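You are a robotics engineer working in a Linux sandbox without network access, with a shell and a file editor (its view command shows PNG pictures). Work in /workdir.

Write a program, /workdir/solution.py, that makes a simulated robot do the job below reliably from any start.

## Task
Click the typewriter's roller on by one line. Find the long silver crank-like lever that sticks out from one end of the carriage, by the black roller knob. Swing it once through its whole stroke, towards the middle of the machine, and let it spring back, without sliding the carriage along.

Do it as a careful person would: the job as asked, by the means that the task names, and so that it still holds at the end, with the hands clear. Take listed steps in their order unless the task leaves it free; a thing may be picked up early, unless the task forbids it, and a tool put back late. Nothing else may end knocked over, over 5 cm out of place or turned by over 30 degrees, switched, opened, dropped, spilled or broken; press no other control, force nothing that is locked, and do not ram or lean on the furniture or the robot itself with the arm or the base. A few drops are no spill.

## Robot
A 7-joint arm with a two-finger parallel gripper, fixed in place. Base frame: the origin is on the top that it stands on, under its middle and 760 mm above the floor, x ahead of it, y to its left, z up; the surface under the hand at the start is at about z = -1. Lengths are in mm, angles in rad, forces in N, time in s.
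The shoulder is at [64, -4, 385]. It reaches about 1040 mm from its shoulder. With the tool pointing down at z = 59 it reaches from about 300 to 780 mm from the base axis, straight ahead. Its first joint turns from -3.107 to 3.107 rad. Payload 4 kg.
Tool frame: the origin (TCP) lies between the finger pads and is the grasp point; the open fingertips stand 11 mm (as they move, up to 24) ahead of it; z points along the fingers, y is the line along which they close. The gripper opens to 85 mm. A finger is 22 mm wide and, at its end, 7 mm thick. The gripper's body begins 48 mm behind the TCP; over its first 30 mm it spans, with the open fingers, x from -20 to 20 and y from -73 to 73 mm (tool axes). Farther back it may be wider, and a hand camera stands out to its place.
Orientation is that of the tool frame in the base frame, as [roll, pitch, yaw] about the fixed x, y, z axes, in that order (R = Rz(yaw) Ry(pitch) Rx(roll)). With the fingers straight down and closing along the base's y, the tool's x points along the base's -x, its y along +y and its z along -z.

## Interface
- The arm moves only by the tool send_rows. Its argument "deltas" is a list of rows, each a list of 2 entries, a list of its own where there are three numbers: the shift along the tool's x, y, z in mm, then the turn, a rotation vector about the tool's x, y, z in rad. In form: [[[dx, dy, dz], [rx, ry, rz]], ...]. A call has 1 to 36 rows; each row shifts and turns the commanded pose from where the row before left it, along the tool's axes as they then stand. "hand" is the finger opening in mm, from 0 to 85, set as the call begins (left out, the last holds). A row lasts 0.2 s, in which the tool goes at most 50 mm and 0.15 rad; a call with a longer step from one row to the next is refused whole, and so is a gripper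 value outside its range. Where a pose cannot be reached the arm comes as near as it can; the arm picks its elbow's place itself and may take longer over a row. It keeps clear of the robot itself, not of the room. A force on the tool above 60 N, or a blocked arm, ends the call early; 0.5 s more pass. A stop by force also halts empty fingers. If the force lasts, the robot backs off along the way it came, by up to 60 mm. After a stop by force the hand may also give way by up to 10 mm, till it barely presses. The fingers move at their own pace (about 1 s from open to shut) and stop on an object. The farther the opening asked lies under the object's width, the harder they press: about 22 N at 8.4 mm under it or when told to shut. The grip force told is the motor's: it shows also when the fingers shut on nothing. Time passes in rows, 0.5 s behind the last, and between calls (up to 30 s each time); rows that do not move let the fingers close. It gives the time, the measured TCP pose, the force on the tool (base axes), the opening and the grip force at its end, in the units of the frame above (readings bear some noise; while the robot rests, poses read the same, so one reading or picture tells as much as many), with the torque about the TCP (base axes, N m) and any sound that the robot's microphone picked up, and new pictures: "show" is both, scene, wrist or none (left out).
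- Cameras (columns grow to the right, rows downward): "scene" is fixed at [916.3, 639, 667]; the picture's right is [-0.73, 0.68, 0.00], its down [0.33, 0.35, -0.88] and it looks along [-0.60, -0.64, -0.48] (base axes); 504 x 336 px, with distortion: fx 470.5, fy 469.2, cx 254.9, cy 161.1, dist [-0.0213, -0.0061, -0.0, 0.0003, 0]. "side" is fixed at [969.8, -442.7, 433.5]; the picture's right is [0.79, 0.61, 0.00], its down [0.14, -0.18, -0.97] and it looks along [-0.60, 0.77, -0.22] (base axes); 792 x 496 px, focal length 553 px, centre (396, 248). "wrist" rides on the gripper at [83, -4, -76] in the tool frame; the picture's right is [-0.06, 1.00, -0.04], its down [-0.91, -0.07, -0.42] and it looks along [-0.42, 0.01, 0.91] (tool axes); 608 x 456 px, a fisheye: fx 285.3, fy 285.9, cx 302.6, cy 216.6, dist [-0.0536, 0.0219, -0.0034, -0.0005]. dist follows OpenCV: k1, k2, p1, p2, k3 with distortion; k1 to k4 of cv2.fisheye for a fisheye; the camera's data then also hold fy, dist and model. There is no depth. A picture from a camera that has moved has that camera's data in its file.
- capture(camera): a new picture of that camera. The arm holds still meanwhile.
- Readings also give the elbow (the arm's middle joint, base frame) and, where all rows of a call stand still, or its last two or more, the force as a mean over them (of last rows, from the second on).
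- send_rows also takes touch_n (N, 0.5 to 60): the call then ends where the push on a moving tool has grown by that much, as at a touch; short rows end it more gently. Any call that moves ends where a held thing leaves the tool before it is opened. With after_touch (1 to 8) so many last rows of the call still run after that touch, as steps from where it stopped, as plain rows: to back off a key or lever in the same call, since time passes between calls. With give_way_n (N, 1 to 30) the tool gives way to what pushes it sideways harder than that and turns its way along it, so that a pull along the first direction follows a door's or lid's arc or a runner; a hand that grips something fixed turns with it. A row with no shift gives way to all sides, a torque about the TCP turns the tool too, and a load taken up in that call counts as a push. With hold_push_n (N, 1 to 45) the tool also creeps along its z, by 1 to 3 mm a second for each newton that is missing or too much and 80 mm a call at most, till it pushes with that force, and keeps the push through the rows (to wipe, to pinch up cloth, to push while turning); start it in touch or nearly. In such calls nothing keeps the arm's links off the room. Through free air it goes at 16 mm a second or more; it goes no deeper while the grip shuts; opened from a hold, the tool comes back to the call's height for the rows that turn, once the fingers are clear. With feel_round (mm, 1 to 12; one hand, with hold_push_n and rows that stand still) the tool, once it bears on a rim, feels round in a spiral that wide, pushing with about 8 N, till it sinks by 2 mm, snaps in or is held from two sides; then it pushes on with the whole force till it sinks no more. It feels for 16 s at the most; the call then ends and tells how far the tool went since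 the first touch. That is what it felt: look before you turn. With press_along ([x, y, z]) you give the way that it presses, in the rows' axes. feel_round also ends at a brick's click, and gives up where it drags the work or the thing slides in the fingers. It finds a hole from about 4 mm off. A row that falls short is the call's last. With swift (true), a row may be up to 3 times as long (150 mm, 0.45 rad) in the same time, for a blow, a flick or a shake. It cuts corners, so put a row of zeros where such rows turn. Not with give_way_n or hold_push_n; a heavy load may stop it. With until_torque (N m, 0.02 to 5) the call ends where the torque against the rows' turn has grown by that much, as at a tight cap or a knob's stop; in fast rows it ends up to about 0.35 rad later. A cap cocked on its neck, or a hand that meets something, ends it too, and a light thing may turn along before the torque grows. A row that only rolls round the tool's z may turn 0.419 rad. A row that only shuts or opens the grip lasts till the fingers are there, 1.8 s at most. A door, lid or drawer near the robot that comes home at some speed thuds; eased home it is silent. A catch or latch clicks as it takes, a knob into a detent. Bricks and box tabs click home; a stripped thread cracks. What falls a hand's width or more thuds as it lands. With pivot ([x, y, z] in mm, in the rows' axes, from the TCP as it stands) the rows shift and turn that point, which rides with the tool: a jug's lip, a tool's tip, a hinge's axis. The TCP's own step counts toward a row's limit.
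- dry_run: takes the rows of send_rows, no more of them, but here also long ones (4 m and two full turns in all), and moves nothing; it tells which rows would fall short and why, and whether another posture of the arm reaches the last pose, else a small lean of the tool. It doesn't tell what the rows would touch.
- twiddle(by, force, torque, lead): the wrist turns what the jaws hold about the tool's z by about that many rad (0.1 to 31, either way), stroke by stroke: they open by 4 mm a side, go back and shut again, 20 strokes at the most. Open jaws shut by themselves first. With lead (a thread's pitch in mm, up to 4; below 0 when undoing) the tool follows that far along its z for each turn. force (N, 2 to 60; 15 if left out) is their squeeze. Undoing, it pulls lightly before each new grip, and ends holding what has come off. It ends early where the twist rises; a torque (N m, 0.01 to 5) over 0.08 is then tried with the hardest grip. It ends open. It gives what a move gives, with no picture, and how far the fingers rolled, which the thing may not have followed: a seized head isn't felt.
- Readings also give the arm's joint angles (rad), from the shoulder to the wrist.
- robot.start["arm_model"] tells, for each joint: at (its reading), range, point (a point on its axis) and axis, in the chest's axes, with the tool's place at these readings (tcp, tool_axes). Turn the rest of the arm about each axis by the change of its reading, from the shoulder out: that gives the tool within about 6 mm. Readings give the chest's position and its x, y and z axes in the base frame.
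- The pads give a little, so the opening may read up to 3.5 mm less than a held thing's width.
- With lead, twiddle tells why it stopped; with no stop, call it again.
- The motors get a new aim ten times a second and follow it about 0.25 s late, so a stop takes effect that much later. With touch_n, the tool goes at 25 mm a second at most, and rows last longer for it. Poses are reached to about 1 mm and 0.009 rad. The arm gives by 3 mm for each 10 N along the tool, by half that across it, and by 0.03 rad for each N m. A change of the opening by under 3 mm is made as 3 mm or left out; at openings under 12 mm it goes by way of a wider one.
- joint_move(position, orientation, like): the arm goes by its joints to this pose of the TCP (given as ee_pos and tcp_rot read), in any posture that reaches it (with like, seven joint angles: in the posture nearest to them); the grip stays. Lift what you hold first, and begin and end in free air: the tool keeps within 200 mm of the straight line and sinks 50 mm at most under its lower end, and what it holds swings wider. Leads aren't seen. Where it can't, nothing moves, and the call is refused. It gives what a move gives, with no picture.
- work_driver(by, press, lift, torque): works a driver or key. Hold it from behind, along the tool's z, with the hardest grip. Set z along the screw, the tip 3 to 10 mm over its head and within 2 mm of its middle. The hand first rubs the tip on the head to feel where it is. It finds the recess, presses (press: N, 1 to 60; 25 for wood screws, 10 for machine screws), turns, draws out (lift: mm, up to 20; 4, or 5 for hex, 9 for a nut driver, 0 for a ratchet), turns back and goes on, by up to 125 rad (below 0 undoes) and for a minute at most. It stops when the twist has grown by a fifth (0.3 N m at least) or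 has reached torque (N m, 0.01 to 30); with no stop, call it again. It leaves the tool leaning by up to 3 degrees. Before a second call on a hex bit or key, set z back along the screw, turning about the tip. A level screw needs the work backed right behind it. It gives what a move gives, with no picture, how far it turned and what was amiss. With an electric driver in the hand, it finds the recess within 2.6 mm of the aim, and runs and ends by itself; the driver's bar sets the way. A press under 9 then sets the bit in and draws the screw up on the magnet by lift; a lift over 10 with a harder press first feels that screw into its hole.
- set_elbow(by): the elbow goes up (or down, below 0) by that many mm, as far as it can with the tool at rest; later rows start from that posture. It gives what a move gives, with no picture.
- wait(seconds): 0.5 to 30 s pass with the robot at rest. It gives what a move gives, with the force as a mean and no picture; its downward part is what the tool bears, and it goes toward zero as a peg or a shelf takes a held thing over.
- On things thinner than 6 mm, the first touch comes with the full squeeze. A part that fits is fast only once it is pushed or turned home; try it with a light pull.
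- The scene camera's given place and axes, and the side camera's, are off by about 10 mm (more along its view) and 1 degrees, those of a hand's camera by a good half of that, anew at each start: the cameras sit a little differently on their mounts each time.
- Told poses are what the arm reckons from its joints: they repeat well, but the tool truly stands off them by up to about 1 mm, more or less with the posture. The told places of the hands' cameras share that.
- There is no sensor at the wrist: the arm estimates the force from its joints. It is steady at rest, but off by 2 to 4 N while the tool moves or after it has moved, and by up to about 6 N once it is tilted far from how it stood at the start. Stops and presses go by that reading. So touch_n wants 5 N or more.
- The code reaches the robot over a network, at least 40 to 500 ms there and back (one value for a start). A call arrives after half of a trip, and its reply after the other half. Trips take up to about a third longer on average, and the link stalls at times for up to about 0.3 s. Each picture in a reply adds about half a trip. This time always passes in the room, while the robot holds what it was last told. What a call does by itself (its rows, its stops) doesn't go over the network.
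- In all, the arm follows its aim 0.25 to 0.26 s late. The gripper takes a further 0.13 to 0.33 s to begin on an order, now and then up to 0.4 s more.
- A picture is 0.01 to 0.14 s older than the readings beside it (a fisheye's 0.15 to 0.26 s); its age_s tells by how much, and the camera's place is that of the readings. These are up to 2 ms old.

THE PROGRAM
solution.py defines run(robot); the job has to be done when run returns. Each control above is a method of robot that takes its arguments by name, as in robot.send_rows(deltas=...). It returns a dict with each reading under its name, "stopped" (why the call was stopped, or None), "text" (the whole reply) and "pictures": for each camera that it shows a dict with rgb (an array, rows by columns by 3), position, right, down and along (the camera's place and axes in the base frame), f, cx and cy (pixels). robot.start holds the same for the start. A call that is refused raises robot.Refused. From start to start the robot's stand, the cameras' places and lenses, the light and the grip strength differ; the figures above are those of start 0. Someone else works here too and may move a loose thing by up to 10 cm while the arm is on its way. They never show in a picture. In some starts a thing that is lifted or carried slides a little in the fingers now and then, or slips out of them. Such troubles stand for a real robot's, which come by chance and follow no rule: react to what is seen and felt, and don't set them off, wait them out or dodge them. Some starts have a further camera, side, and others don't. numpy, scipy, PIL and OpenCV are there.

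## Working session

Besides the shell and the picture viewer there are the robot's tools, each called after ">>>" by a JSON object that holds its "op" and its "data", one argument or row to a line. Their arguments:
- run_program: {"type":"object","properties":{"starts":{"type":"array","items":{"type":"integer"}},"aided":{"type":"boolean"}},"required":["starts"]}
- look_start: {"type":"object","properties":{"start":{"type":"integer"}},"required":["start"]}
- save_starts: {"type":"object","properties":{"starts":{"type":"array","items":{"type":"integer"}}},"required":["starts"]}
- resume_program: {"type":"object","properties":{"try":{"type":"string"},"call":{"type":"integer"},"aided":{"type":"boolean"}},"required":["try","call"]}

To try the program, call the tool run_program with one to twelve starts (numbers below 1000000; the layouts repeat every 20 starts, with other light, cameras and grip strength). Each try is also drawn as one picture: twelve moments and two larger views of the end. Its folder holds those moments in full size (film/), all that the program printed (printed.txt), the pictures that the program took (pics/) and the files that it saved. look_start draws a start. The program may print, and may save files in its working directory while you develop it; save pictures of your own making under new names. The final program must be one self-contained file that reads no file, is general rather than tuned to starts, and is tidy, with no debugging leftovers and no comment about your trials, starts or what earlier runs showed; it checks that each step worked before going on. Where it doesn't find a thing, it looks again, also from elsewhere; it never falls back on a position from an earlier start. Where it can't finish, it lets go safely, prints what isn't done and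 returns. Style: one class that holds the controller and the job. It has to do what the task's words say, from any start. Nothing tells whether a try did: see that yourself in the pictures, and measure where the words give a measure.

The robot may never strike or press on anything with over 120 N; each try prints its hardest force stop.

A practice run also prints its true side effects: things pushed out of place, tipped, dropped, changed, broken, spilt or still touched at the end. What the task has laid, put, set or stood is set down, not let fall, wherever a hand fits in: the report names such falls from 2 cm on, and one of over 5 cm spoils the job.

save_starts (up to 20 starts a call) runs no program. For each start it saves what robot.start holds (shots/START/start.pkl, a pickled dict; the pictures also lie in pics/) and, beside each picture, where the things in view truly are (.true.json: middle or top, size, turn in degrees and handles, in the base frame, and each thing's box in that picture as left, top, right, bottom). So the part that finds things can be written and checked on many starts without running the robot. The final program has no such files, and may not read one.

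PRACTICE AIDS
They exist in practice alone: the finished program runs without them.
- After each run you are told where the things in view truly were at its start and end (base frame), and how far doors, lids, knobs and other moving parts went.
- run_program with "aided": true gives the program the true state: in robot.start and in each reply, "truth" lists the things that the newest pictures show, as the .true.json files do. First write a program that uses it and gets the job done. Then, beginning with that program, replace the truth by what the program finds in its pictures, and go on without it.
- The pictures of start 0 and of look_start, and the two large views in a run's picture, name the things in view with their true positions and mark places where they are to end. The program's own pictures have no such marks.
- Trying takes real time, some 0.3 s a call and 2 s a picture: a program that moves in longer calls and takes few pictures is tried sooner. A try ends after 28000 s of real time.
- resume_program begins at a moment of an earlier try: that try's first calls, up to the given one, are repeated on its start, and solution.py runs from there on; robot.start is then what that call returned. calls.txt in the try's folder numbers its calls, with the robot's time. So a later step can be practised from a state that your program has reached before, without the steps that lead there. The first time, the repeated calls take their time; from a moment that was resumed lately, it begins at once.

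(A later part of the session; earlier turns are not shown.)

```bash
cd /workdir && python3 w/rep.py runs/010_start3 runs/010_start0 | cut -c1-230
```

```text
runs/010_start3
0 start 0.0 [  24.5 -461.4  303.6] sw 32.4 tu -165.5 F [0. 0. 0.] 0.0 85.0 | -0.0 [0. 0. 0.] -59.0   
1 travel/find_ 11.8 [ 139.3 -105.9  283.9] sw 82.1 tu -33.3 F [ 0. -0. -3.] 0.16 85.0 | -0.0 [0. 0. 0.] -59.0   
2 find_machine 13.8 [ 139.3 -105.9  283.9] sw 82.1 tu -33.3 F [ 0. -1. -3.] 0.17 48.4 | -0.0 [0. 0. 0.] -59.0   
3 find_machine 15.6 [  19.5 -103.9  283.6] sw 40.0 tu -33.3 F [ 1. -1. -1.] 0.14 48.4 | -0.0 [0. 0. 0.] -59.0   
4 find_machine 18.8 [ 10.6 -68.5 229.7] sw 38.2 tu 21.0 F [-0. -1. -1.] 0.04 48.4 | -0.0 [0. 0. 0.] -59.0   
5 find_machine 22.2 [129.8 -98.2 219.8] sw 82.3 tu -56.9 F [ 2. -0. -1.] 0.29 48.4 | -0.0 [0. 0. 0.] -59.0   
6 find_machine 24.8 [ 90.1 -97.8 200.2] sw 72.0 tu -30.0 F [-1.  2. -1.] -0.01 48.4 | -0.0 [0. 0. 0.] -59.0   
7 find_lever 26.9 [149.8 -98.  189.9] sw 86.2 tu -33.2 F [ 0. -0. -0.] 0.24 48.4 | -0.0 [0. 0. 0.] -59.0   
8 find_lever 28.5 [ 54.8 -77.7 160. ] sw 64.6 tu -21.8 F [ 0. -0. -1.] 0.18 48.4 | -0.0 [0. 0. 0.] -59.0   
9 find_lever 30.1 [-34.9 -68.4 160.2] sw 2.4 tu -16.0 F [-0.  0. -2.] 0.08 48.4 | -0.0 [0. 0. 0.] -59.0   
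10 straddle/rea 32.9 [-31.9 -58.7 100.6] sw 0.9 tu -14.3 F [ 2. -1. -2.] 0.03 48.4 | -0.0 [0. 0. 0.] -59.0 (array([ 0.7,  0.5, -0.1]), 0.6)  
11 straddle/rea 34.2 [-32.1 -58.5  55.4] sw 0.6 tu -14.3 F [0. 1. 1.] 0.11 48.4 | -0.0 [0. 0. 0.] -59.0 (array([ 0.7,  0.5, -0.1]), 0.6)  
12 straddle/rea 36.4 [-32.1 -58.7  14.8] sw 0.7 tu -14.3 F [ 0.  1. -0.] 0.14 48.4 | -0.0 [0. 0. 0.] -59.0 (array([ 0.7,  0.5, -0.1]), 0.6)  
13 straddle/rea 37.6 [-32.6 -58.3  15.5] sw 0.2 tu -14.3 F [ 0.  1. -0.] 0.14 48.4 | -0.0 [0. 0. 0.] -59.0 (array([ 0.7,  0.5, -0.1]), 0.6)  
14 swing 38.8 [-32.1 -57.9  15.5] sw 0.4 tu -6.2 F [ 1. -0. -1.] 0.27 48.4 | -0.0 [0. 0. 0.] -59.0   
15 swing 39.8 [-33.6 -58.8  15.3] sw -0.3 tu -4.4 F [ 1. -1. -1.] 0.09 48.4 | -0.0 [0. 0. 0.] -59.0   
16 swing 40.8 [-33.4 -59.   15.2] sw -0.1 tu -2.5 F [ 4. -4.  1.] -0.05 48.4 | -0.0 [0. 0. 1.] -59.0   
17 swing 41.8 [-32.6 -59.2  15.3] sw 0.5 tu -1.3 F [ 5. -5.  0.] -0.37 48.8 | 0.9 [0. 0. 1.] -59.0   
18 swing 42.7 [-29.2 -61.2  15.4] sw 3.8 tu 1.9 F [ 3. -2.  1.] -0.28 48.8 | 4.1 [0. 0. 1.] -59.0   
19 swing 43.7 [-26.2 -62.4  15.2] sw 6.6 tu 4.6 F [ 2. -3. -1.] -0.27 48.8 | 6.8 [0. 0. 1.] -59.0   
20 swing 44.7 [-22.7 -63.6  15.3] sw 9.7 tu 7.7 F [ 5. -4. -1.] -0.29 48.8 | 9.9 [0. 0. 1.] -59.0   
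21 swing 45.7 [-19.6 -64.9  15.3] sw 12.6 tu 10.8 F [ 4. -2. -1.] -0.21 48.8 | 13.0 [0. 0. 1.] -59.0   
22 swing 46.7 [-16.3 -65.6  15.2] sw 15.4 tu 13.8 F [ 4. -3.  2.] -0.4 48.8 | 16.0 [0. 0. 1.] -59.0   
23 swing 47.7 [-12.8 -66.4  14.9] sw 18.5 tu 16.8 F [ 4. -4.  0.] -0.33 48.8 | 18.9 [0. 0. 1.] -59.0   
24 swing 48.7 [ -9.  -66.7  14.8] sw 21.7 tu 20.1 F [ 3. -2. -0.] -0.23 48.8 | 22.3 [0. 0. 1.] -59.0   
25 swing 49.7 [ -5.8 -67.   14.8] sw 24.4 tu 22.7 F [ 1. -3. -2.] -0.22 48.8 | 24.9 [0. 0. 1.] -59.0   
26 swing 50.7 [ -2.5 -67.2  14.9] sw 27.3 tu 25.7 F [ 3. -3. -1.] -0.3 48.8 | 27.9 [0. 0. 1.] -59.0   
27 swing 51.9 [ -1.1 -67.3  15. ] sw 28.5 tu 26.8 F [ 3. -2. -1.] -0.37 48.8 | 29.0 [0. 0. 1.] -59.0   ['heard: thud']
28 swing 53.0 [  0. -67.  15.] sw 29.4 tu 27.9 F [ 3. -2. -2.] -0.23 48.8 | 30.0 [0. 0. 1.] -59.0   
29 swing 54.2 [ -0.  -66.9  15. ] sw 29.4 tu 28.2 F [ 2. -2. -2.] -0.6 49.1 | 30.0 [0. 0. 1.] -59.0   
30 swing 55.4 [ -0.1 -66.9  14.9] sw 29.3 tu 28.5 F [ 2. -2. -2.] -0.96 49.5 | 30.0 [-1.  1.  1.] -59.0   
31 let_back 59.0 [-34.1 -58.4  16.7] sw -0.9 tu -14.6 F [ 1. -1. -1.] 0.15 48.4 | -0.0 [-1.  1.  1.] -59.0   
32 withdraw 61.4 [-33.9 -58.9 141.5] sw -0.6 tu -14.4 F [ 1. -0. -1.] 0.13 48.4 | -0.0 [-1.  1.  1.] -59.0   
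33 find_lever 63.4 [150.2 -98.4 179.8] sw 86.2 tu -32.7 F [ 1. -0. -0.] 0.15 48.4 | -0.0 [-1.  1.  1.] -59.0   
34 find_lever 65.0 [ 54.1 -79.2 149.9] sw 63.7 tu -21.8 F [ 1.  1. -1.] 0.02 48.4 | -0.0 [-1.  1.  1.] -59.0   
35 find_lever 66.6 [-35.9 -70.3 149.9] sw 2.4 tu -15.9 F [ 1.  0. -2.] 0.05 48.4 | -0.0 [-1.  1.  1.] -59.0   
runs/010_start0
0 start 0.0 [  21.9 -441.5  348. ] sw 32.2 tu -169.2 F [0. 0. 0.] 0.0 85.1 | -0.0 [0. 0. 0.] -59.0   
1 travel/find_ 11.9 [ 168.6 -119.7  277. ] sw 84.0 tu -31.0 F [3. 0. 2.] -0.1 85.1 | -0.0 [0. 0. 0.] -59.0   
2 find_machine 13.7 [ 168.6 -119.7  277. ] sw 84.0 tu -31.0 F [3. 0. 2.] -0.09 48.4 | -0.0 [0. 0. 0.] -59.0   
3 find_machine 15.4 [  49.3 -123.2  277. ] sw 51.2 tu -31.0 F [0. 1. 0.] -0.21 48.4 | -0.0 [0. 0. 0.] -59.0   
4 find_machine 18.5 [  4.3 -67.3 206.1] sw 33.1 tu 20.7 F [1. 1. 2.] -0.04 48.4 | -0.0 [0. 0. 0.] -59.0   
5 find_machine 21.9 [124.6 -97.  196.1] sw 81.5 tu -57.3 F [1. 1. 2.] -0.15 48.4 | -0.0 [0. 0. 0.] -59.0   
6 find_machine 24.6 [ 84.2 -97.2 176.5] sw 70.3 tu -30.1 F [ 2.  1. -2.] -0.01 48.4 | -0.0 [0. 0. 0.] -59.0   
7 find_lever 26.6 [144.8 -96.7 166.2] sw 85.7 tu -33.4 F [ 1. -0.  0.] -0.05 48.4 | -0.0 [0. 0. 0.] -59.0   
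8 find_lever 28.3 [ 50.1 -76.9 136.4] sw 62.5 tu -22.2 F [ 2. -1. -0.] -0.17 48.4 | -0.0 [0. 0. 0.] -59.0   
9 find_lever 30.0 [-40.6 -67.  136. ] sw -1.8 tu -16.6 F [ 2. -1. -1.] -0.23 48.4 | -0.0 [0. 0. 0.] -59.0   
10 straddle/rea 33.2 [-31.5 -58.1 100.5] sw 0.9 tu -14.6 F [2. 0. 2.] -0.13 48.4 | -0.0 [0. 0. 0.] -59.0 (array([ 0.4,  0.6, -0.4]), 0.4)  
11 straddle/rea 34.5 [-32.1 -58.   55.1] sw 0.4 tu -14.6 F [ 2. -0.  2.] -0.24 48.4 | -0.0 [0. 0. 0.] -59.0 (array([ 0.4,  0.6, -0.4]), 0.4)  
12 straddle/rea 36.7 [-32.2 -58.4  15.4] sw 0.5 tu -14.6 F [2. 1. 2.] -0.11 48.4 | -0.0 [0. 0. 0.] -59.0 (array([ 0.4,  0.6, -0.4]), 0.4)  
13 straddle/rea 37.9 [-32.1 -58.4  15.5] sw 0.6 tu -14.6 F [2. 1. 2.] -0.11 48.4 | -0.0 [0. 0. 0.] -59.0 (array([ 0.4,  0.6, -0.4]), 0.4)  
14 swing 39.2 [-32.4 -58.   15.5] sw 0.2 tu -6.8 F [3. 0. 2.] -0.15 48.4 | -0.0 [0. 0. 0.] -59.0   
15 swing 40.2 [-33.6 -58.   15.9] sw -0.7 tu -4.8 F [ 3. -0.  1.] -0.14 48.4 | -0.0 [0. 0. 0.] -59.0   
16 swing 41.2 [-33.9 -58.3  15.7] sw -0.8 tu -2.7 F [ 5. -2.  2.] -0.14 48.4 | -0.0 [0. 0. 0.] -59.0   
17 swing 42.3 [-33.3 -58.5  15.7] sw -0.3 tu -1.7 F [ 7. -3.  3.] -0.89 48.8 | 0.6 [-1.  1.  0.] -59.0   
18 swing 43.3 [-30.5 -60.   15.4] sw 2.5 tu 1.2 F [ 5. -2.  4.] -0.99 48.8 | 3.3 [-1.  1.  0.] -59.0   
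19 swing 44.3 [-27.7 -61.5  15.6] sw 5.2 tu 3.9 F [ 6. -2.  3.] -1.04 48.8 | 6.0 [-1.  1.  0.] -59.0   
20 swing 45.3 [-24.4 -62.8  15.1] sw 8.2 tu 7.0 F [ 4. -1.  2.] -1.04 49.1 | 9.0 [-1.  1.  0.] -59.0   
21 swing 46.4 [-21.7 -64.1  15.6] sw 10.7 tu 9.7 F [ 4. -2.  1.] -1.11 49.1 | 11.7 [-1.  1.  0.] -59.0   
22 swing 47.4 [-18.3 -64.8  15.7] sw 13.6 tu 12.8 F [ 6. -4.  2.] -1.2 49.1 | 14.7 [-1.  1.  0.] -59.0   
23 swing 48.4 [-15.3 -65.6  15.5] sw 16.3 tu 15.5 F [ 5. -3.  2.] -1.31 49.1 | 17.4 [-1.  1.  0.] -59.0   
24 swing 49.4 [-12.2 -66.2  15.3] sw 18.9 tu 18.3 F [ 5. -4.  1.] -1.46 49.1 | 20.0 [-1.  1.  0.] -59.0   
25 swing 50.4 [ -9.  -66.7  15.4] sw 21.7 tu 21.1 F [ 5. -4.  2.] -1.41 49.1 | 22.8 [-1.  1.  0.] -59.0   
26 swing 51.4 [ -5.9 -67.1  15.5] sw 24.3 tu 24.0 F [ 5. -2.  2.] -1.46 49.1 | 25.6 [-1.  1.  0.] -59.0   
27 swing 52.4 [ -2.5 -67.3  15.4] sw 27.3 tu 27.0 F [ 3. -1.  2.] -1.38 49.1 | 28.5 [-1.  1.  0.] -59.0   ['heard: thud']
28 swing 53.6 [ -1.8 -67.3  15.5] sw 27.9 tu 27.9 F [ 4. -3.  3.] -1.39 49.1 | 29.4 [-1.  0.  0.] -59.0   
29 swing 55.0 [ -1.1 -67.2  15.5] sw 28.4 tu 28.6 F [ 4. -3.  2.] -1.45 49.1 | 30.0 [-2.  1.  0.] -59.0   
30 swing 56.2 [ -1.3 -67.2  15.5] sw 28.3 tu 28.8 F [ 3. -4.  2.] -1.94 49.1 | 30.0 [-2.  1.  0.] -59.0   
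31 let_back 59.8 [-35.1 -59.1  15.3] sw -1.3 tu -14.4 F [ 0. -1.  1.] -0.21 48.4 | -0.0 [-2.  1.  0.] -59.0   
32 withdraw 62.2 [-35.1 -59.1 141. ] sw -1.4 tu -14.8 F [2. 0. 1.] -0.27 48.4 | -0.0 [-2.  1.  0.] -59.0   
33 find_lever 64.2 [148.2 -99.2 179.4] sw 85.6 tu -33.1 F [1. 1. 2.] -0.25 48.4 | -0.0 [-2.  1.  0.] -59.0   
34 find_lever 66.0 [ 52.3 -79.6 149.5] sw 62.7 tu -21.7 F [1. 1. 0.] -0.12 48.4 | -0.0 [-2.  1.  0.] -59.0   
35 find_lever 67.7 [-37.4 -70.4 149.4] sw 1.4 tu -16.2 F [ 2. -0.  1.] -0.14 48.4 | -0.0 [-2.  1.  0.] -59.0   
```

View /workdir/runs/010_start0/film.png

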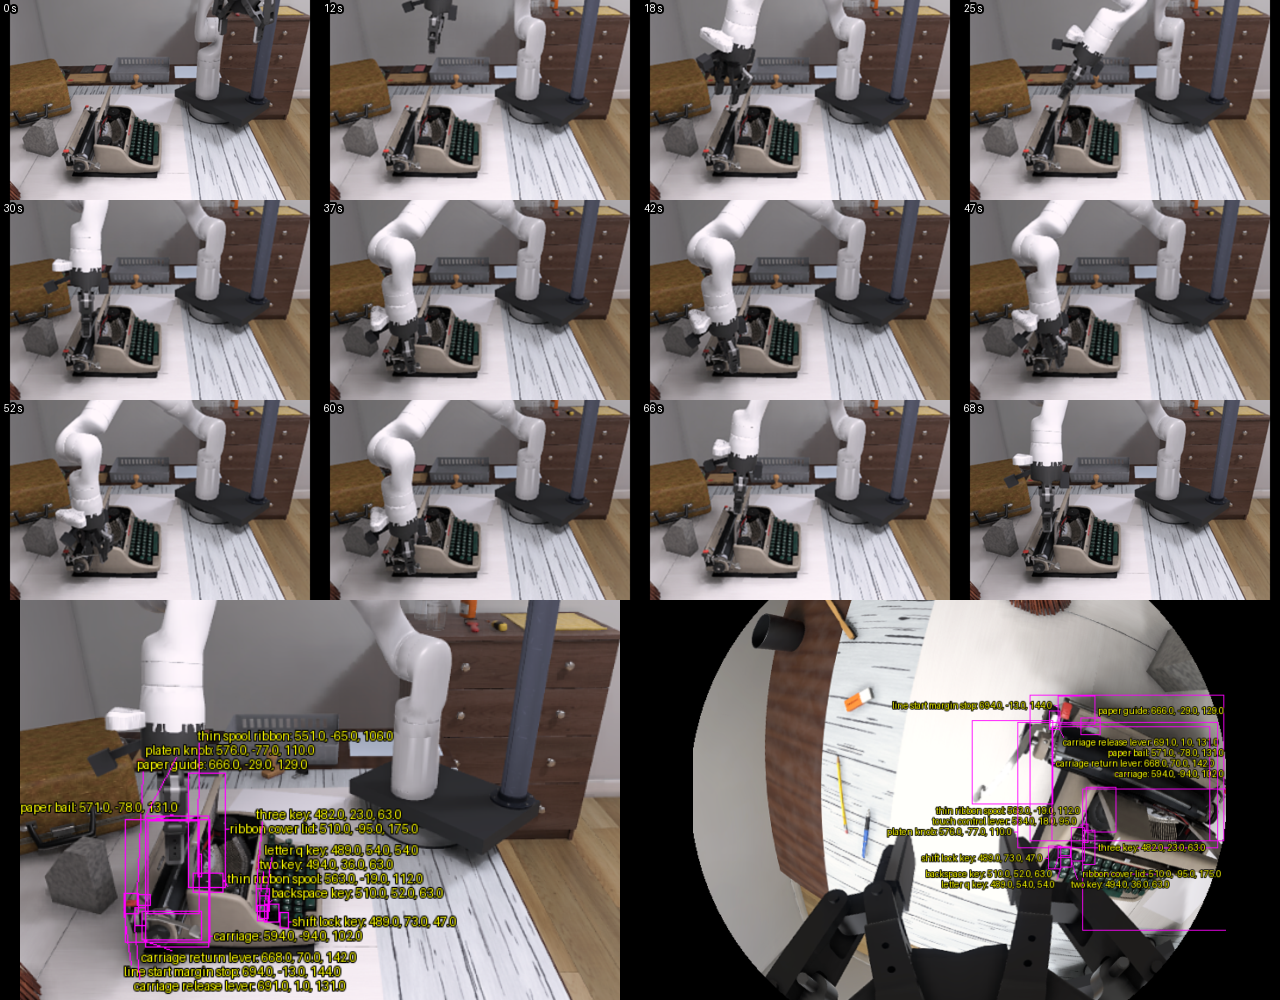

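>>> {"op": "run_program", "data": {
  "starts": [1,2,4,5,6,7,8,10,11,12,14,15],
  "aided": true
}}

```text
start 1: the program ran to its end; ended at 74 s after 35 calls; force stops 0; side effects: none; picture: runs/011_start1/film.png
truly, at the start (base frame, mm): carriage return lever middle [454.0, 458.0, 135.0], turned to -0.0 degrees (shut 0.0, open 30.0); carriage middle [506.0, 286.0, 95.0], slid to -59.0 (shut -102.0, open 101.0); tumbler middle [249.0, 525.0, 39.0], turned -128.0 degrees; wide shift key middle [297.0, 339.0, 33.0], slid to -0.0 (shut 0.0, open 13.0); backspace key middle [346.0, 341.0, 56.0], slid to -0.0 (shut 0.0, open 13.0); shift lock key middle [317.0, 343.0, 39.0], slid to -0.0 (shut 0.0, open 13.0); letter q key middle [329.0, 329.0, 46.0], slid to -0.0 (shut 0.0, open 13.0); letter a key middle [314.0, 323.0, 39.0], slid to -0.0 (shut 0.0, open 13.0); two key middle [345.0, 319.0, 55.0], slid to -0.0 (shut 0.0, open 13.0); letter z key middle [300.0, 316.0, 32.0], slid to -0.0 (shut 0.0, open 13.0); letter w key middle [328.0, 310.0, 46.0], slid to -0.0 (shut 0.0, open 13.0); letter s key middle [313.0, 305.0, 39.0], slid to -0.0 (shut 0.0, open 13.0); three key middle [344.0, 300.0, 55.0], slid to -0.0 (shut 0.0, open 13.0); letter x key middle [299.0, 298.0, 32.0], slid to -0.0 (shut 0.0, open 13.0); letter e key middle [328.0, 292.0, 46.0], slid to -0.0 (shut 0.0, open 13.0); letter d key middle [313.0, 286.0, 39.0], slid to -0.0 (shut 0.0, open 13.0)
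truly, at the end (base frame, mm): carriage return lever middle [453.0, 461.0, 135.0], turned to -0.0 degrees (shut 0.0, open 30.0); carriage middle [507.0, 289.0, 95.0], slid to -59.0 (shut -102.0, open 101.0); line start margin stop middle [528.0, 416.0, 136.0], slid to 0.0 (shut 0.0, open 51.0); carriage release lever middle [516.0, 425.0, 123.0], turned to -0.0 degrees (shut 0.0, open 16.0); paper guide middle [517.0, 386.0, 121.0], slid to 12.0 (shut 0.0, open 30.0); thin ribbon spool middle [434.0, 325.0, 104.0], turned to -0.0 degrees (shut 0.0, open 360.0); touch control lever middle [387.0, 333.0, 87.0], slid to 9.0 (shut 0.0, open 40.0); paper bail middle [480.0, 286.0, 124.0], turned to -0.0 degrees (shut 0.0, open 70.0); platen knob middle [482.0, 290.0, 102.0], turned to 15.0 degrees (shut 0.0, open 360.0); thin spool ribbon middle [455.0, 282.0, 99.0], turned to -0.0 degrees (shut 0.0, open 10.0); ribbon cover lid middle [444.0, 232.0, 168.0], turned to 88.4 degrees (shut 0.0, open 89.0); backspace key middle [347.0, 342.0, 56.0], slid to -0.0 (shut 0.0, open 13.0); two key middle [346.0, 321.0, 55.0], slid to -0.0 (shut 0.0, open 13.0); letter q key middle [330.0, 330.0, 46.0], slid to -0.0 (shut 0.0, open 13.0); three key middle [346.0, 302.0, 55.0], slid to -0.0 (shut 0.0, open 13.0); shift lock key middle [318.0, 345.0, 39.0], slid to -0.0 (shut 0.0, open 13.0)
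truly, parts that move: carriage return lever turns from 0 (shut) to 30 (open) degrees: -0 at the start, -0 to 30 on the way, -0 at the end; carriage slides from -102 (shut) to 101 (open) mm: -59 at the start, -59 to -59 on the way, -59 at the end; wide shift key slides from 0 (shut) to 13 (open) mm: -0 at the start, -0 to -0 on the way, -0 at the end; backspace key slides from 0 (shut) to 13 (open) mm: -0 at the start, -0 to -0 on the way, -0 at the end; shift lock key slides from 0 (shut) to 13 (open) mm: -0 at the start, -0 to -0 on the way, -0 at the end; letter q key slides from 0 (shut) to 13 (open) mm: -0 at the start, -0 to -0 on the way, -0 at the end; letter a key slides from 0 (shut) to 13 (open) mm: -0 at the start, -0 to -0 on the way, -0 at the end; two key slides from 0 (shut) to 13 (open) mm: -0 at the start, -0 to -0 on the way, -0 at the end
Done: the lever met its stop and is back at rest; the carriage moved 0.1 mm.

start 2: the program ran to its end; ended at 66 s after 34 calls; force stops 0; side effects: none; picture: runs/011_start2/film.png
truly, at the start (base frame, mm): carriage return lever middle [646.0, 91.0, 141.0], turned to -0.0 degrees (shut 0.0, open 30.0); carriage middle [587.0, -80.0, 101.0], slid to -59.0 (shut -102.0, open 101.0); paperback middle [544.0, 301.0, 87.0], turned -23.0 degrees
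truly, at the end (base frame, mm): carriage return lever middle [646.0, 92.0, 141.0], turned to -0.0 degrees (shut 0.0, open 30.0); carriage middle [588.0, -79.0, 101.0], slid to -59.0 (shut -102.0, open 101.0); line start margin stop middle [680.0, 12.0, 142.0], slid to 0.0 (shut 0.0, open 51.0); carriage release lever middle [675.0, 25.0, 129.0], turned to -0.0 degrees (shut 0.0, open 16.0); paper guide middle [653.0, -7.0, 127.0], slid to 12.0 (shut 0.0, open 30.0); thin ribbon spool middle [550.0, -6.0, 110.0], turned to -0.0 degrees (shut 0.0, open 360.0); touch control lever middle [517.0, 28.0, 93.0], slid to 9.0 (shut 0.0, open 40.0); paper bail middle [564.0, -65.0, 129.0], turned to -0.0 degrees (shut 0.0, open 70.0); platen knob middle [568.0, -63.0, 108.0], turned to 15.0 degrees (shut 0.0, open 360.0); letter q type bar middle [528.0, -20.0, 86.0], turned to 0.2 degrees (shut 0.0, open 131.0); thin spool ribbon middle [542.0, -54.0, 104.0], turned to -0.0 degrees (shut 0.0, open 10.0); ribbon cover lid middle [504.0, -87.0, 174.0], turned to 88.4 degrees (shut 0.0, open 89.0); letter a type bar middle [525.0, -21.0, 84.0], turned to 0.2 degrees (shut 0.0, open 131.0); two type bar middle [523.0, -21.0, 82.0], turned to 0.2 degrees (shut 0.0, open 130.0); letter z type bar middle [520.0, -22.0, 80.0], turned to 0.2 degrees (shut 0.0, open 129.0); backspace key middle [490.0, 59.0, 61.0], slid to -0.0 (shut 0.0, open 13.0)
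truly, parts that move: carriage return lever turns from 0 (shut) to 30 (open) degrees: -0 at the start, -0 to 30 on the way, -0 at the end; carriage slides from -102 (shut) to 101 (open) mm: -59 at the start, -59 to -59 on the way, -59 at the end; ribbon cover lid turns from 0 (shut) to 89 (open) degrees: 88.2 at the start, 88.2 to 88.4 on the way, 88.4 at the end; paper bail turns from 0 (shut) to 70 (open) degrees: -0 at the start, -0 to -0 on the way, -0 at the end; thin ribbon spool turns from 0 (shut) to 360 (open) degrees: -0 at the start, -0 to -0 on the way, -0 at the end; thin spool ribbon turns from 0 (shut) to 10 (open) degrees: -0 at the start, -0 to -0 on the way, -0 at the end; platen knob turns from 0 (shut) to 360 (open) degrees: 0 at the start, 0 to 15 on the way, 15 at the end; ribbon carrier slides from 0 (shut) to 12 (open) mm: -0 at the start, -0 to -0 on the way, -0 at the end
Done: the lever met its stop and is back at rest; the carriage moved 0.2 mm.

start 4: the program ran to its end; ended at 57 s after 34 calls; force stops 0; side effects: none; picture: runs/011_start4/film.png
truly, at the start (base frame, mm): carriage return lever middle [633.0, 51.0, 136.0], turned to -0.0 degrees (shut 0.0, open 30.0); carriage middle [556.0, -112.0, 97.0], slid to -59.0 (shut -102.0, open 101.0); ribbon cover lid middle [471.0, -111.0, 169.0], turned to 88.2 degrees (shut 0.0, open 89.0); line end margin stop middle [479.0, -218.0, 137.0], slid to 0.0 (shut 0.0, open 51.0); paper release lever middle [466.0, -212.0, 125.0], turned to 0.0 degrees (shut 0.0, open 26.0); full ribbon spool middle [398.0, -167.0, 106.0], turned to 0.0 degrees (shut 0.0, open 360.0); paper bail middle [533.0, -95.0, 125.0], turned to -0.0 degrees (shut 0.0, open 70.0);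 full spool ribbon middle [445.0, -153.0, 100.0], turned to -0.0 degrees (shut 0.0, open 10.0); ribbon carrier middle [480.0, -119.0, 96.0], slid to -0.0 (shut 0.0, open 12.0); cent type bar middle [410.0, -144.0, 82.0], turned to 0.1 degrees (shut 0.0, open 132.0); thin spool ribbon middle [513.0, -82.0, 100.0], turned to -0.0 degrees (shut 0.0, open 10.0); platen knob middle [538.0, -94.0, 104.0], turned to 0.0 degrees (shut 0.0, open 360.0); half type bar middle [410.0, -141.0, 80.0], turned to 0.1 degrees (shut 0.0, open 131.0); slash type bar middle [411.0, -138.0, 78.0], turned to 0.1 degrees (shut 0.0, open 131.0); hyphen type bar middle [411.0, -135.0, 76.0], turned to 0.1 degrees (shut 0.0, open 130.0); semicolon type bar middle [412.0, -133.0, 75.0], turned to 0.1 degrees (shut 0.0, open 129.0)
truly, at the end (base frame, mm): carriage return lever middle [634.0, 51.0, 136.0], turned to -0.0 degrees (shut 0.0, open 30.0); carriage middle [557.0, -112.0, 97.0], slid to -59.0 (shut -102.0, open 101.0); line start margin stop middle [659.0, -32.0, 138.0], slid to 0.0 (shut 0.0, open 51.0); carriage release lever middle [656.0, -18.0, 125.0], turned to -0.0 degrees (shut 0.0, open 16.0); paper guide middle [630.0, -48.0, 123.0], slid to 12.0 (shut 0.0, open 30.0); thin ribbon spool middle [528.0, -35.0, 106.0], turned to -0.0 degrees (shut 0.0, open 360.0); touch control lever middle [499.0, 3.0, 89.0], slid to 9.0 (shut 0.0, open 40.0); paper bail middle [534.0, -95.0, 125.0], turned to -0.0 degrees (shut 0.0, open 70.0); platen knob middle [539.0, -94.0, 104.0], turned to 15.0 degrees (shut 0.0, open 360.0); thin spool ribbon middle [514.0, -82.0, 100.0], turned to -0.0 degrees (shut 0.0, open 10.0); ribbon cover lid middle [473.0, -111.0, 170.0], turned to 89.0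 degrees (shut 0.0, open 89.0); paperback middle [565.0, 244.0, 93.0], turned 81.0 degrees; backspace key middle [476.0, 36.0, 57.0], slid to -0.0 (shut 0.0, open 13.0); two key middle [460.0, 21.0, 57.0], slid to -0.0 (shut 0.0, open 13.0); letter q key middle [455.0, 39.0, 48.0], slid to -0.0 (shut 0.0, open 13.0); three key middle [447.0, 8.0, 57.0], slid to -0.0 (shut 0.0, open 13.0)
truly, parts that move: carriage return lever turns from 0 (shut) to 30 (open) degrees: -0 at the start, -0 to 30 on the way, -0 at the end; carriage slides from -102 (shut) to 101 (open) mm: -59 at the start, -59 to -59 on the way, -59 at the end; ribbon cover lid turns from 0 (shut) to 89 (open) degrees: 88.2 at the start, 88.2 to 89 on the way, 89 at the end; line end margin stop slides from 0 (shut) to 51 (open) mm: 0 at the start, 0 to 0 on the way, 0 at the end; paper release lever turns from 0 (shut) to 26 (open) degrees: 0 at the start, 0 to 0 on the way, 0 at the end; full ribbon spool turns from 0 (shut) to 360 (open) degrees: 0 at the start, 0 to 0 on the way, -0 at the end; paper bail turns from 0 (shut) to 70 (open) degrees: -0 at the start, -0 to -0 on the way, -0 at the end; full spool ribbon turns from 0 (shut) to 10 (open) degrees: -0 at the start, -0 to -0 on the way, -0 at the end
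Done: the lever met its stop and is back at rest; the carriage moved 0.3 mm.

start 5: the program ran to its end; ended at 62 s after 35 calls; force stops 0; side effects: none; picture: runs/011_start5/film.png
truly, at the start (base frame, mm): carriage return lever middle [-54.0, -569.0, 140.0], turned to -0.0 degrees (shut 0.0, open 30.0); carriage middle [-217.0, -490.0, 101.0], slid to -59.0 (shut -102.0, open 101.0); ribbon cover lid middle [-215.0, -406.0, 173.0], turned to 88.2 degrees (shut 0.0, open 89.0); thin ribbon spool middle [-140.0, -462.0, 110.0], turned to -0.0 degrees (shut 0.0, open 360.0); paper bail middle [-200.0, -468.0, 129.0], turned to -0.0 degrees (shut 0.0, open 70.0); backspace key middle [-68.0, -410.0, 61.0], slid to -0.0 (shut 0.0, open 13.0); two key middle [-84.0, -394.0, 61.0], slid to -0.0 (shut 0.0, open 13.0); line start margin stop middle [-138.0, -593.0, 142.0], slid to 0.0 (shut 0.0, open 51.0); thin spool ribbon middle [-187.0, -448.0, 104.0], turned to -0.0 degrees (shut 0.0, open 10.0); three key middle [-97.0, -381.0, 61.0], slid to -0.0 (shut 0.0, open 13.0); letter q key middle [-65.0, -389.0, 52.0], slid to -0.0 (shut 0.0, open 13.0); carriage release lever middle [-124.0, -590.0, 129.0], turned to -0.0 degrees (shut 0.0, open 16.0); paper guide middle [-153.0, -564.0, 127.0], slid to 12.0 (shut 0.0, open 30.0); four key middle [-110.0, -368.0, 61.0], slid to -0.0 (shut 0.0, open 13.0); letter w key middle [-79.0, -376.0, 52.0], slid to -0.0 (shut 0.0, open 13.0); shift lock key middle [-47.0, -390.0, 45.0], slid to -0.0 (shut 0.0, open 13.0)
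truly, at the end (base frame, mm): carriage return lever middle [-53.0, -570.0, 140.0], turned to -0.0 degrees (shut 0.0, open 30.0); carriage middle [-216.0, -492.0, 101.0], slid to -59.0 (shut -102.0, open 101.0); line start margin stop middle [-137.0, -594.0, 142.0], slid to 0.0 (shut 0.0, open 51.0); carriage release lever middle [-122.0, -591.0, 129.0], turned to -0.0 degrees (shut 0.0, open 16.0); paper guide middle [-152.0, -566.0, 127.0], slid to 12.0 (shut 0.0, open 30.0); thin ribbon spool middle [-139.0, -463.0, 110.0], turned to -0.0 degrees (shut 0.0, open 360.0); touch control lever middle [-102.0, -434.0, 93.0], slid to 9.0 (shut 0.0, open 40.0); paper bail middle [-199.0, -470.0, 129.0], turned to -0.0 degrees (shut 0.0, open 70.0); platen knob middle [-198.0, -474.0, 108.0], turned to 15.0 degrees (shut 0.0, open 360.0); ribbon cover lid middle [-215.0, -408.0, 173.0], turned to 88.4 degrees (shut 0.0, open 89.0); backspace key middle [-68.0, -411.0, 61.0], slid to -0.0 (shut 0.0, open 13.0); two key middle [-83.0, -395.0, 61.0], slid to -0.0 (shut 0.0, open 13.0); letter q key middle [-65.0, -390.0, 52.0], slid to -0.0 (shut 0.0, open 13.0); three key middle [-96.0, -383.0, 61.0], slid to -0.0 (shut 0.0, open 13.0); shift lock key middle [-46.0, -391.0, 45.0], slid to -0.0 (shut 0.0, open 13.0); reed bundle middle [-109.0, -817.0, 162.0], turned 150.0 degrees
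truly, parts that move: carriage return lever turns from 0 (shut) to 30 (open) degrees: -0 at the start, -0 to 30 on the way, -0 at the end; carriage slides from -102 (shut) to 101 (open) mm: -59 at the start, -59 to -59 on the way, -59 at the end; ribbon cover lid turns from 0 (shut) to 89 (open) degrees: 88.2 at the start, 88.2 to 88.4 on the way, 88.4 at the end; thin ribbon spool turns from 0 (shut) to 360 (open) degrees: -0 at the start, -0 to -0 on the way, -0 at the end; paper bail turns from 0 (shut) to 70 (open) degrees: -0 at the start, -0 to -0 on the way, -0 at the end; backspace key slides from 0 (shut) to 13 (open) mm: -0 at the start, -0 to -0 on the way, -0 at the end; two key slides from 0 (shut) to 13 (open) mm: -0 at the start, -0 to -0 on the way, -0 at the end; line start margin stop slides from 0 (shut) to 51 (open) mm: 0 at the start, 0 to 0 on the way, 0 at the end
Done: the lever met its stop and is back at rest; the carriage moved 0.3 mm.

start 6: the program ran to its end; ended at 64 s after 36 calls; force stops 0; side effects: none; picture: runs/011_start6/film.png
truly, at the start (base frame, mm): carriage return lever middle [654.0, 23.0, 137.0], turned to -0.0 degrees (shut 0.0, open 30.0); carriage middle [580.0, -141.0, 97.0], slid to -59.0 (shut -102.0, open 101.0); ribbon cover lid middle [496.0, -141.0, 170.0], turned to 88.2 degrees (shut 0.0, open 89.0); line end margin stop middle [506.0, -249.0, 138.0], slid to 0.0 (shut 0.0, open 51.0); paper bail middle [557.0, -125.0, 126.0], turned to -0.0 degrees (shut 0.0, open 70.0); paper release lever middle [493.0, -243.0, 126.0], turned to 0.0 degrees (shut 0.0, open 26.0); full ribbon spool middle [424.0, -200.0, 107.0], turned to 0.0 degrees (shut 0.0, open 360.0); full spool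 ribbon middle [470.0, -184.0, 101.0], turned to -0.0 degrees (shut 0.0, open 10.0); thin spool ribbon middle [537.0, -112.0, 101.0], turned to -0.0 degrees (shut 0.0, open 10.0); thin ribbon spool middle [549.0, -65.0, 107.0], turned to -0.0 degrees (shut 0.0, open 360.0); platen knob middle [562.0, -123.0, 105.0], turned to 0.0 degrees (shut 0.0, open 360.0); type basket middle [484.0, -130.0, 75.0], slid to 0.0 (shut 0.0, open 6.0); letter a type bar middle [523.0, -77.0, 81.0], turned to 0.1 degrees (shut 0.0, open 131.0); two type bar middle [520.0, -78.0, 79.0], turned to 0.1 degrees (shut 0.0, open 130.0); letter z type bar middle [518.0, -78.0, 77.0], turned to 0.1 degrees (shut 0.0, open 129.0); letter w type bar middle [515.0, -79.0, 75.0], turned to 0.1 degrees (shut 0.0, open 129.0)
truly, at the end (base frame, mm): carriage return lever middle [655.0, 26.0, 137.0], turned to -0.0 degrees (shut 0.0, open 30.0); carriage middle [582.0, -139.0, 97.0], slid to -59.0 (shut -102.0, open 101.0); line start margin stop middle [682.0, -57.0, 139.0], slid to 0.0 (shut 0.0, open 51.0); carriage release lever middle [679.0, -43.0, 126.0], turned to -0.0 degrees (shut 0.0, open 16.0); paper guide middle [654.0, -73.0, 124.0], slid to 12.0 (shut 0.0, open 30.0); thin ribbon spool middle [551.0, -63.0, 106.0], turned to -0.0 degrees (shut 0.0, open 360.0); touch control lever middle [521.0, -26.0, 90.0], slid to 9.0 (shut 0.0, open 40.0); paper bail middle [559.0, -123.0, 126.0], turned to -0.0 degrees (shut 0.0, open 70.0); platen knob middle [564.0, -121.0, 105.0], turned to 15.0 degrees (shut 0.0, open 360.0); thin spool ribbon middle [539.0, -110.0, 101.0], turned to -0.0 degrees (shut 0.0, open 10.0); ribbon cover lid middle [498.0, -140.0, 170.0], turned to 88.4 degrees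 (shut 0.0, open 89.0); letter a type bar middle [525.0, -75.0, 81.0], turned to 0.2 degrees (shut 0.0, open 131.0); two type bar middle [522.0, -76.0, 79.0], turned to 0.2 degrees (shut 0.0, open 130.0); letter z type bar middle [519.0, -76.0, 77.0], turned to 0.2 degrees (shut 0.0, open 129.0); backspace key middle [497.0, 7.0, 58.0], slid to -0.0 (shut 0.0, open 13.0); letter w type bar middle [516.0, -77.0, 75.0], turned to 0.2 degrees (shut 0.0, open 129.0)
truly, parts that move: carriage return lever turns from 0 (shut) to 30 (open) degrees: -0 at the start, -0 to 30 on the way, -0 at the end; carriage slides from -102 (shut) to 101 (open) mm: -59 at the start, -59 to -59 on the way, -59 at the end; ribbon cover lid turns from 0 (shut) to 89 (open) degrees: 88.2 at the start, 88.2 to 88.4 on the way, 88.4 at the end; line end margin stop slides from 0 (shut) to 51 (open) mm: 0 at the start, 0 to 0 on the way, 0 at the end; paper bail turns from 0 (shut) to 70 (open) degrees: -0 at the start, -0 to -0 on the way, -0 at the end; paper release lever turns from 0 (shut) to 26 (open) degrees: 0 at the start, 0 to 0 on the way, 0 at the end; full ribbon spool turns from 0 (shut) to 360 (open) degrees: 0 at the start, 0 to 0 on the way, 0 at the end; full spool ribbon turns from 0 (shut) to 10 (open) degrees: -0 at the start, -0 to -0 on the way, -0 at the end
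Done: the lever met its stop and is back at rest; the carriage moved 0.0 mm.

start 7: the program ran to its end; ended at 62 s after 36 calls; force stops 0; side effects: none; picture: runs/011_start7/film.png
truly, at the start (base frame, mm): carriage return lever middle [-48.0, -588.0, 134.0], turned to -0.0 degrees (shut 0.0, open 30.0); carriage middle [-210.0, -508.0, 94.0], slid to -59.0 (shut -102.0, open 101.0); ribbon cover lid middle [-208.0, -423.0, 167.0], turned to 88.2 degrees (shut 0.0, open 89.0); thin ribbon spool middle [-133.0, -480.0, 103.0], turned to -0.0 degrees (shut 0.0, open 360.0); backspace key middle [-61.0, -429.0, 55.0], slid to -0.0 (shut 0.0, open 13.0); paper bail middle [-194.0, -486.0, 123.0], turned to -0.0 degrees (shut 0.0, open 70.0); two key middle [-76.0, -413.0, 54.0], slid to -0.0 (shut 0.0, open 13.0); three key middle [-89.0, -400.0, 55.0], slid to -0.0 (shut 0.0, open 13.0); letter q key middle [-58.0, -408.0, 46.0], slid to -0.0 (shut 0.0, open 13.0); four key middle [-103.0, -387.0, 55.0], slid to -0.0 (shut 0.0, open 13.0); letter w key middle [-71.0, -395.0, 46.0], slid to -0.0 (shut 0.0, open 13.0); thin spool ribbon middle [-180.0, -465.0, 98.0], turned to -0.0 degrees (shut 0.0, open 10.0); shift lock key middle [-39.0, -409.0, 38.0], slid to -0.0 (shut 0.0, open 13.0); letter e key middle [-84.0, -382.0, 46.0], slid to -0.0 (shut 0.0, open 13.0); five key middle [-116.0, -374.0, 55.0], slid to -0.0 (shut 0.0, open 13.0); letter a key middle [-52.0, -393.0, 38.0], slid to -0.0 (shut 0.0, open 13.0)
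truly, at the end (base frame, mm): carriage return lever middle [-47.0, -589.0, 134.0], turned to -0.0 degrees (shut 0.0, open 30.0); carriage middle [-210.0, -510.0, 94.0], slid to -59.0 (shut -102.0, open 101.0); line start margin stop middle [-131.0, -613.0, 135.0], slid to 0.0 (shut 0.0, open 51.0); carriage release lever middle [-117.0, -610.0, 123.0], turned to -0.0 degrees (shut 0.0, open 16.0); paper guide middle [-146.0, -584.0, 121.0], slid to 12.0 (shut 0.0, open 30.0); thin ribbon spool middle [-133.0, -482.0, 103.0], turned to -0.0 degrees (shut 0.0, open 360.0); touch control lever middle [-95.0, -453.0, 87.0], slid to 9.0 (shut 0.0, open 40.0); paper bail middle [-193.0, -488.0, 123.0], turned to -0.0 degrees (shut 0.0, open 70.0); platen knob middle [-191.0, -492.0, 102.0], turned to 15.0 degrees (shut 0.0, open 360.0); thin spool ribbon middle [-179.0, -467.0, 98.0], turned to -0.0 degrees (shut 0.0, open 10.0); ribbon cover lid middle [-207.0, -426.0, 167.0], turned to 88.4 degrees (shut 0.0, open 89.0); backspace key middle [-61.0, -430.0, 55.0], slid to -0.0 (shut 0.0, open 13.0); letter s type bar middle [-146.0, -444.0, 71.0], turned to 0.1 degrees (shut 0.0, open 128.0); two key middle [-76.0, -415.0, 54.0], slid to -0.0 (shut 0.0, open 13.0); letter q key middle [-57.0, -410.0, 46.0], slid to -0.0 (shut 0.0, open 13.0); three key middle [-89.0, -401.0, 54.0], slid to -0.0 (shut 0.0, open 13.0)
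truly, parts that move: carriage return lever turns from 0 (shut) to 30 (open) degrees: -0 at the start, -0 to 30 on the way, -0 at the end; carriage slides from -102 (shut) to 101 (open) mm: -59 at the start, -59 to -59 on the way, -59 at the end; ribbon cover lid turns from 0 (shut) to 89 (open) degrees: 88.2 at the start, 88.2 to 88.4 on the way, 88.4 at the end; thin ribbon spool turns from 0 (shut) to 360 (open) degrees: -0 at the start, -0 to -0 on the way, -0 at the end; backspace key slides from 0 (shut) to 13 (open) mm: -0 at the start, -0 to -0 on the way, -0 at the end; paper bail turns from 0 (shut) to 70 (open) degrees: -0 at the start, -0 to -0 on the way, -0 at the end; two key slides from 0 (shut) to 13 (open) mm: -0 at the start, -0 to -0 on the way, -0 at the end; three key slides from 0 (shut) to 13 (open) mm: -0 at the start, -0 to -0 on the way, -0 at the end
Done: the lever met its stop and is back at rest; the carriage moved 0.5 mm.

start 8: the program ran to its end; ended at 71 s after 36 calls; force stops 0; side effects: none; picture: runs/011_start8/film.png
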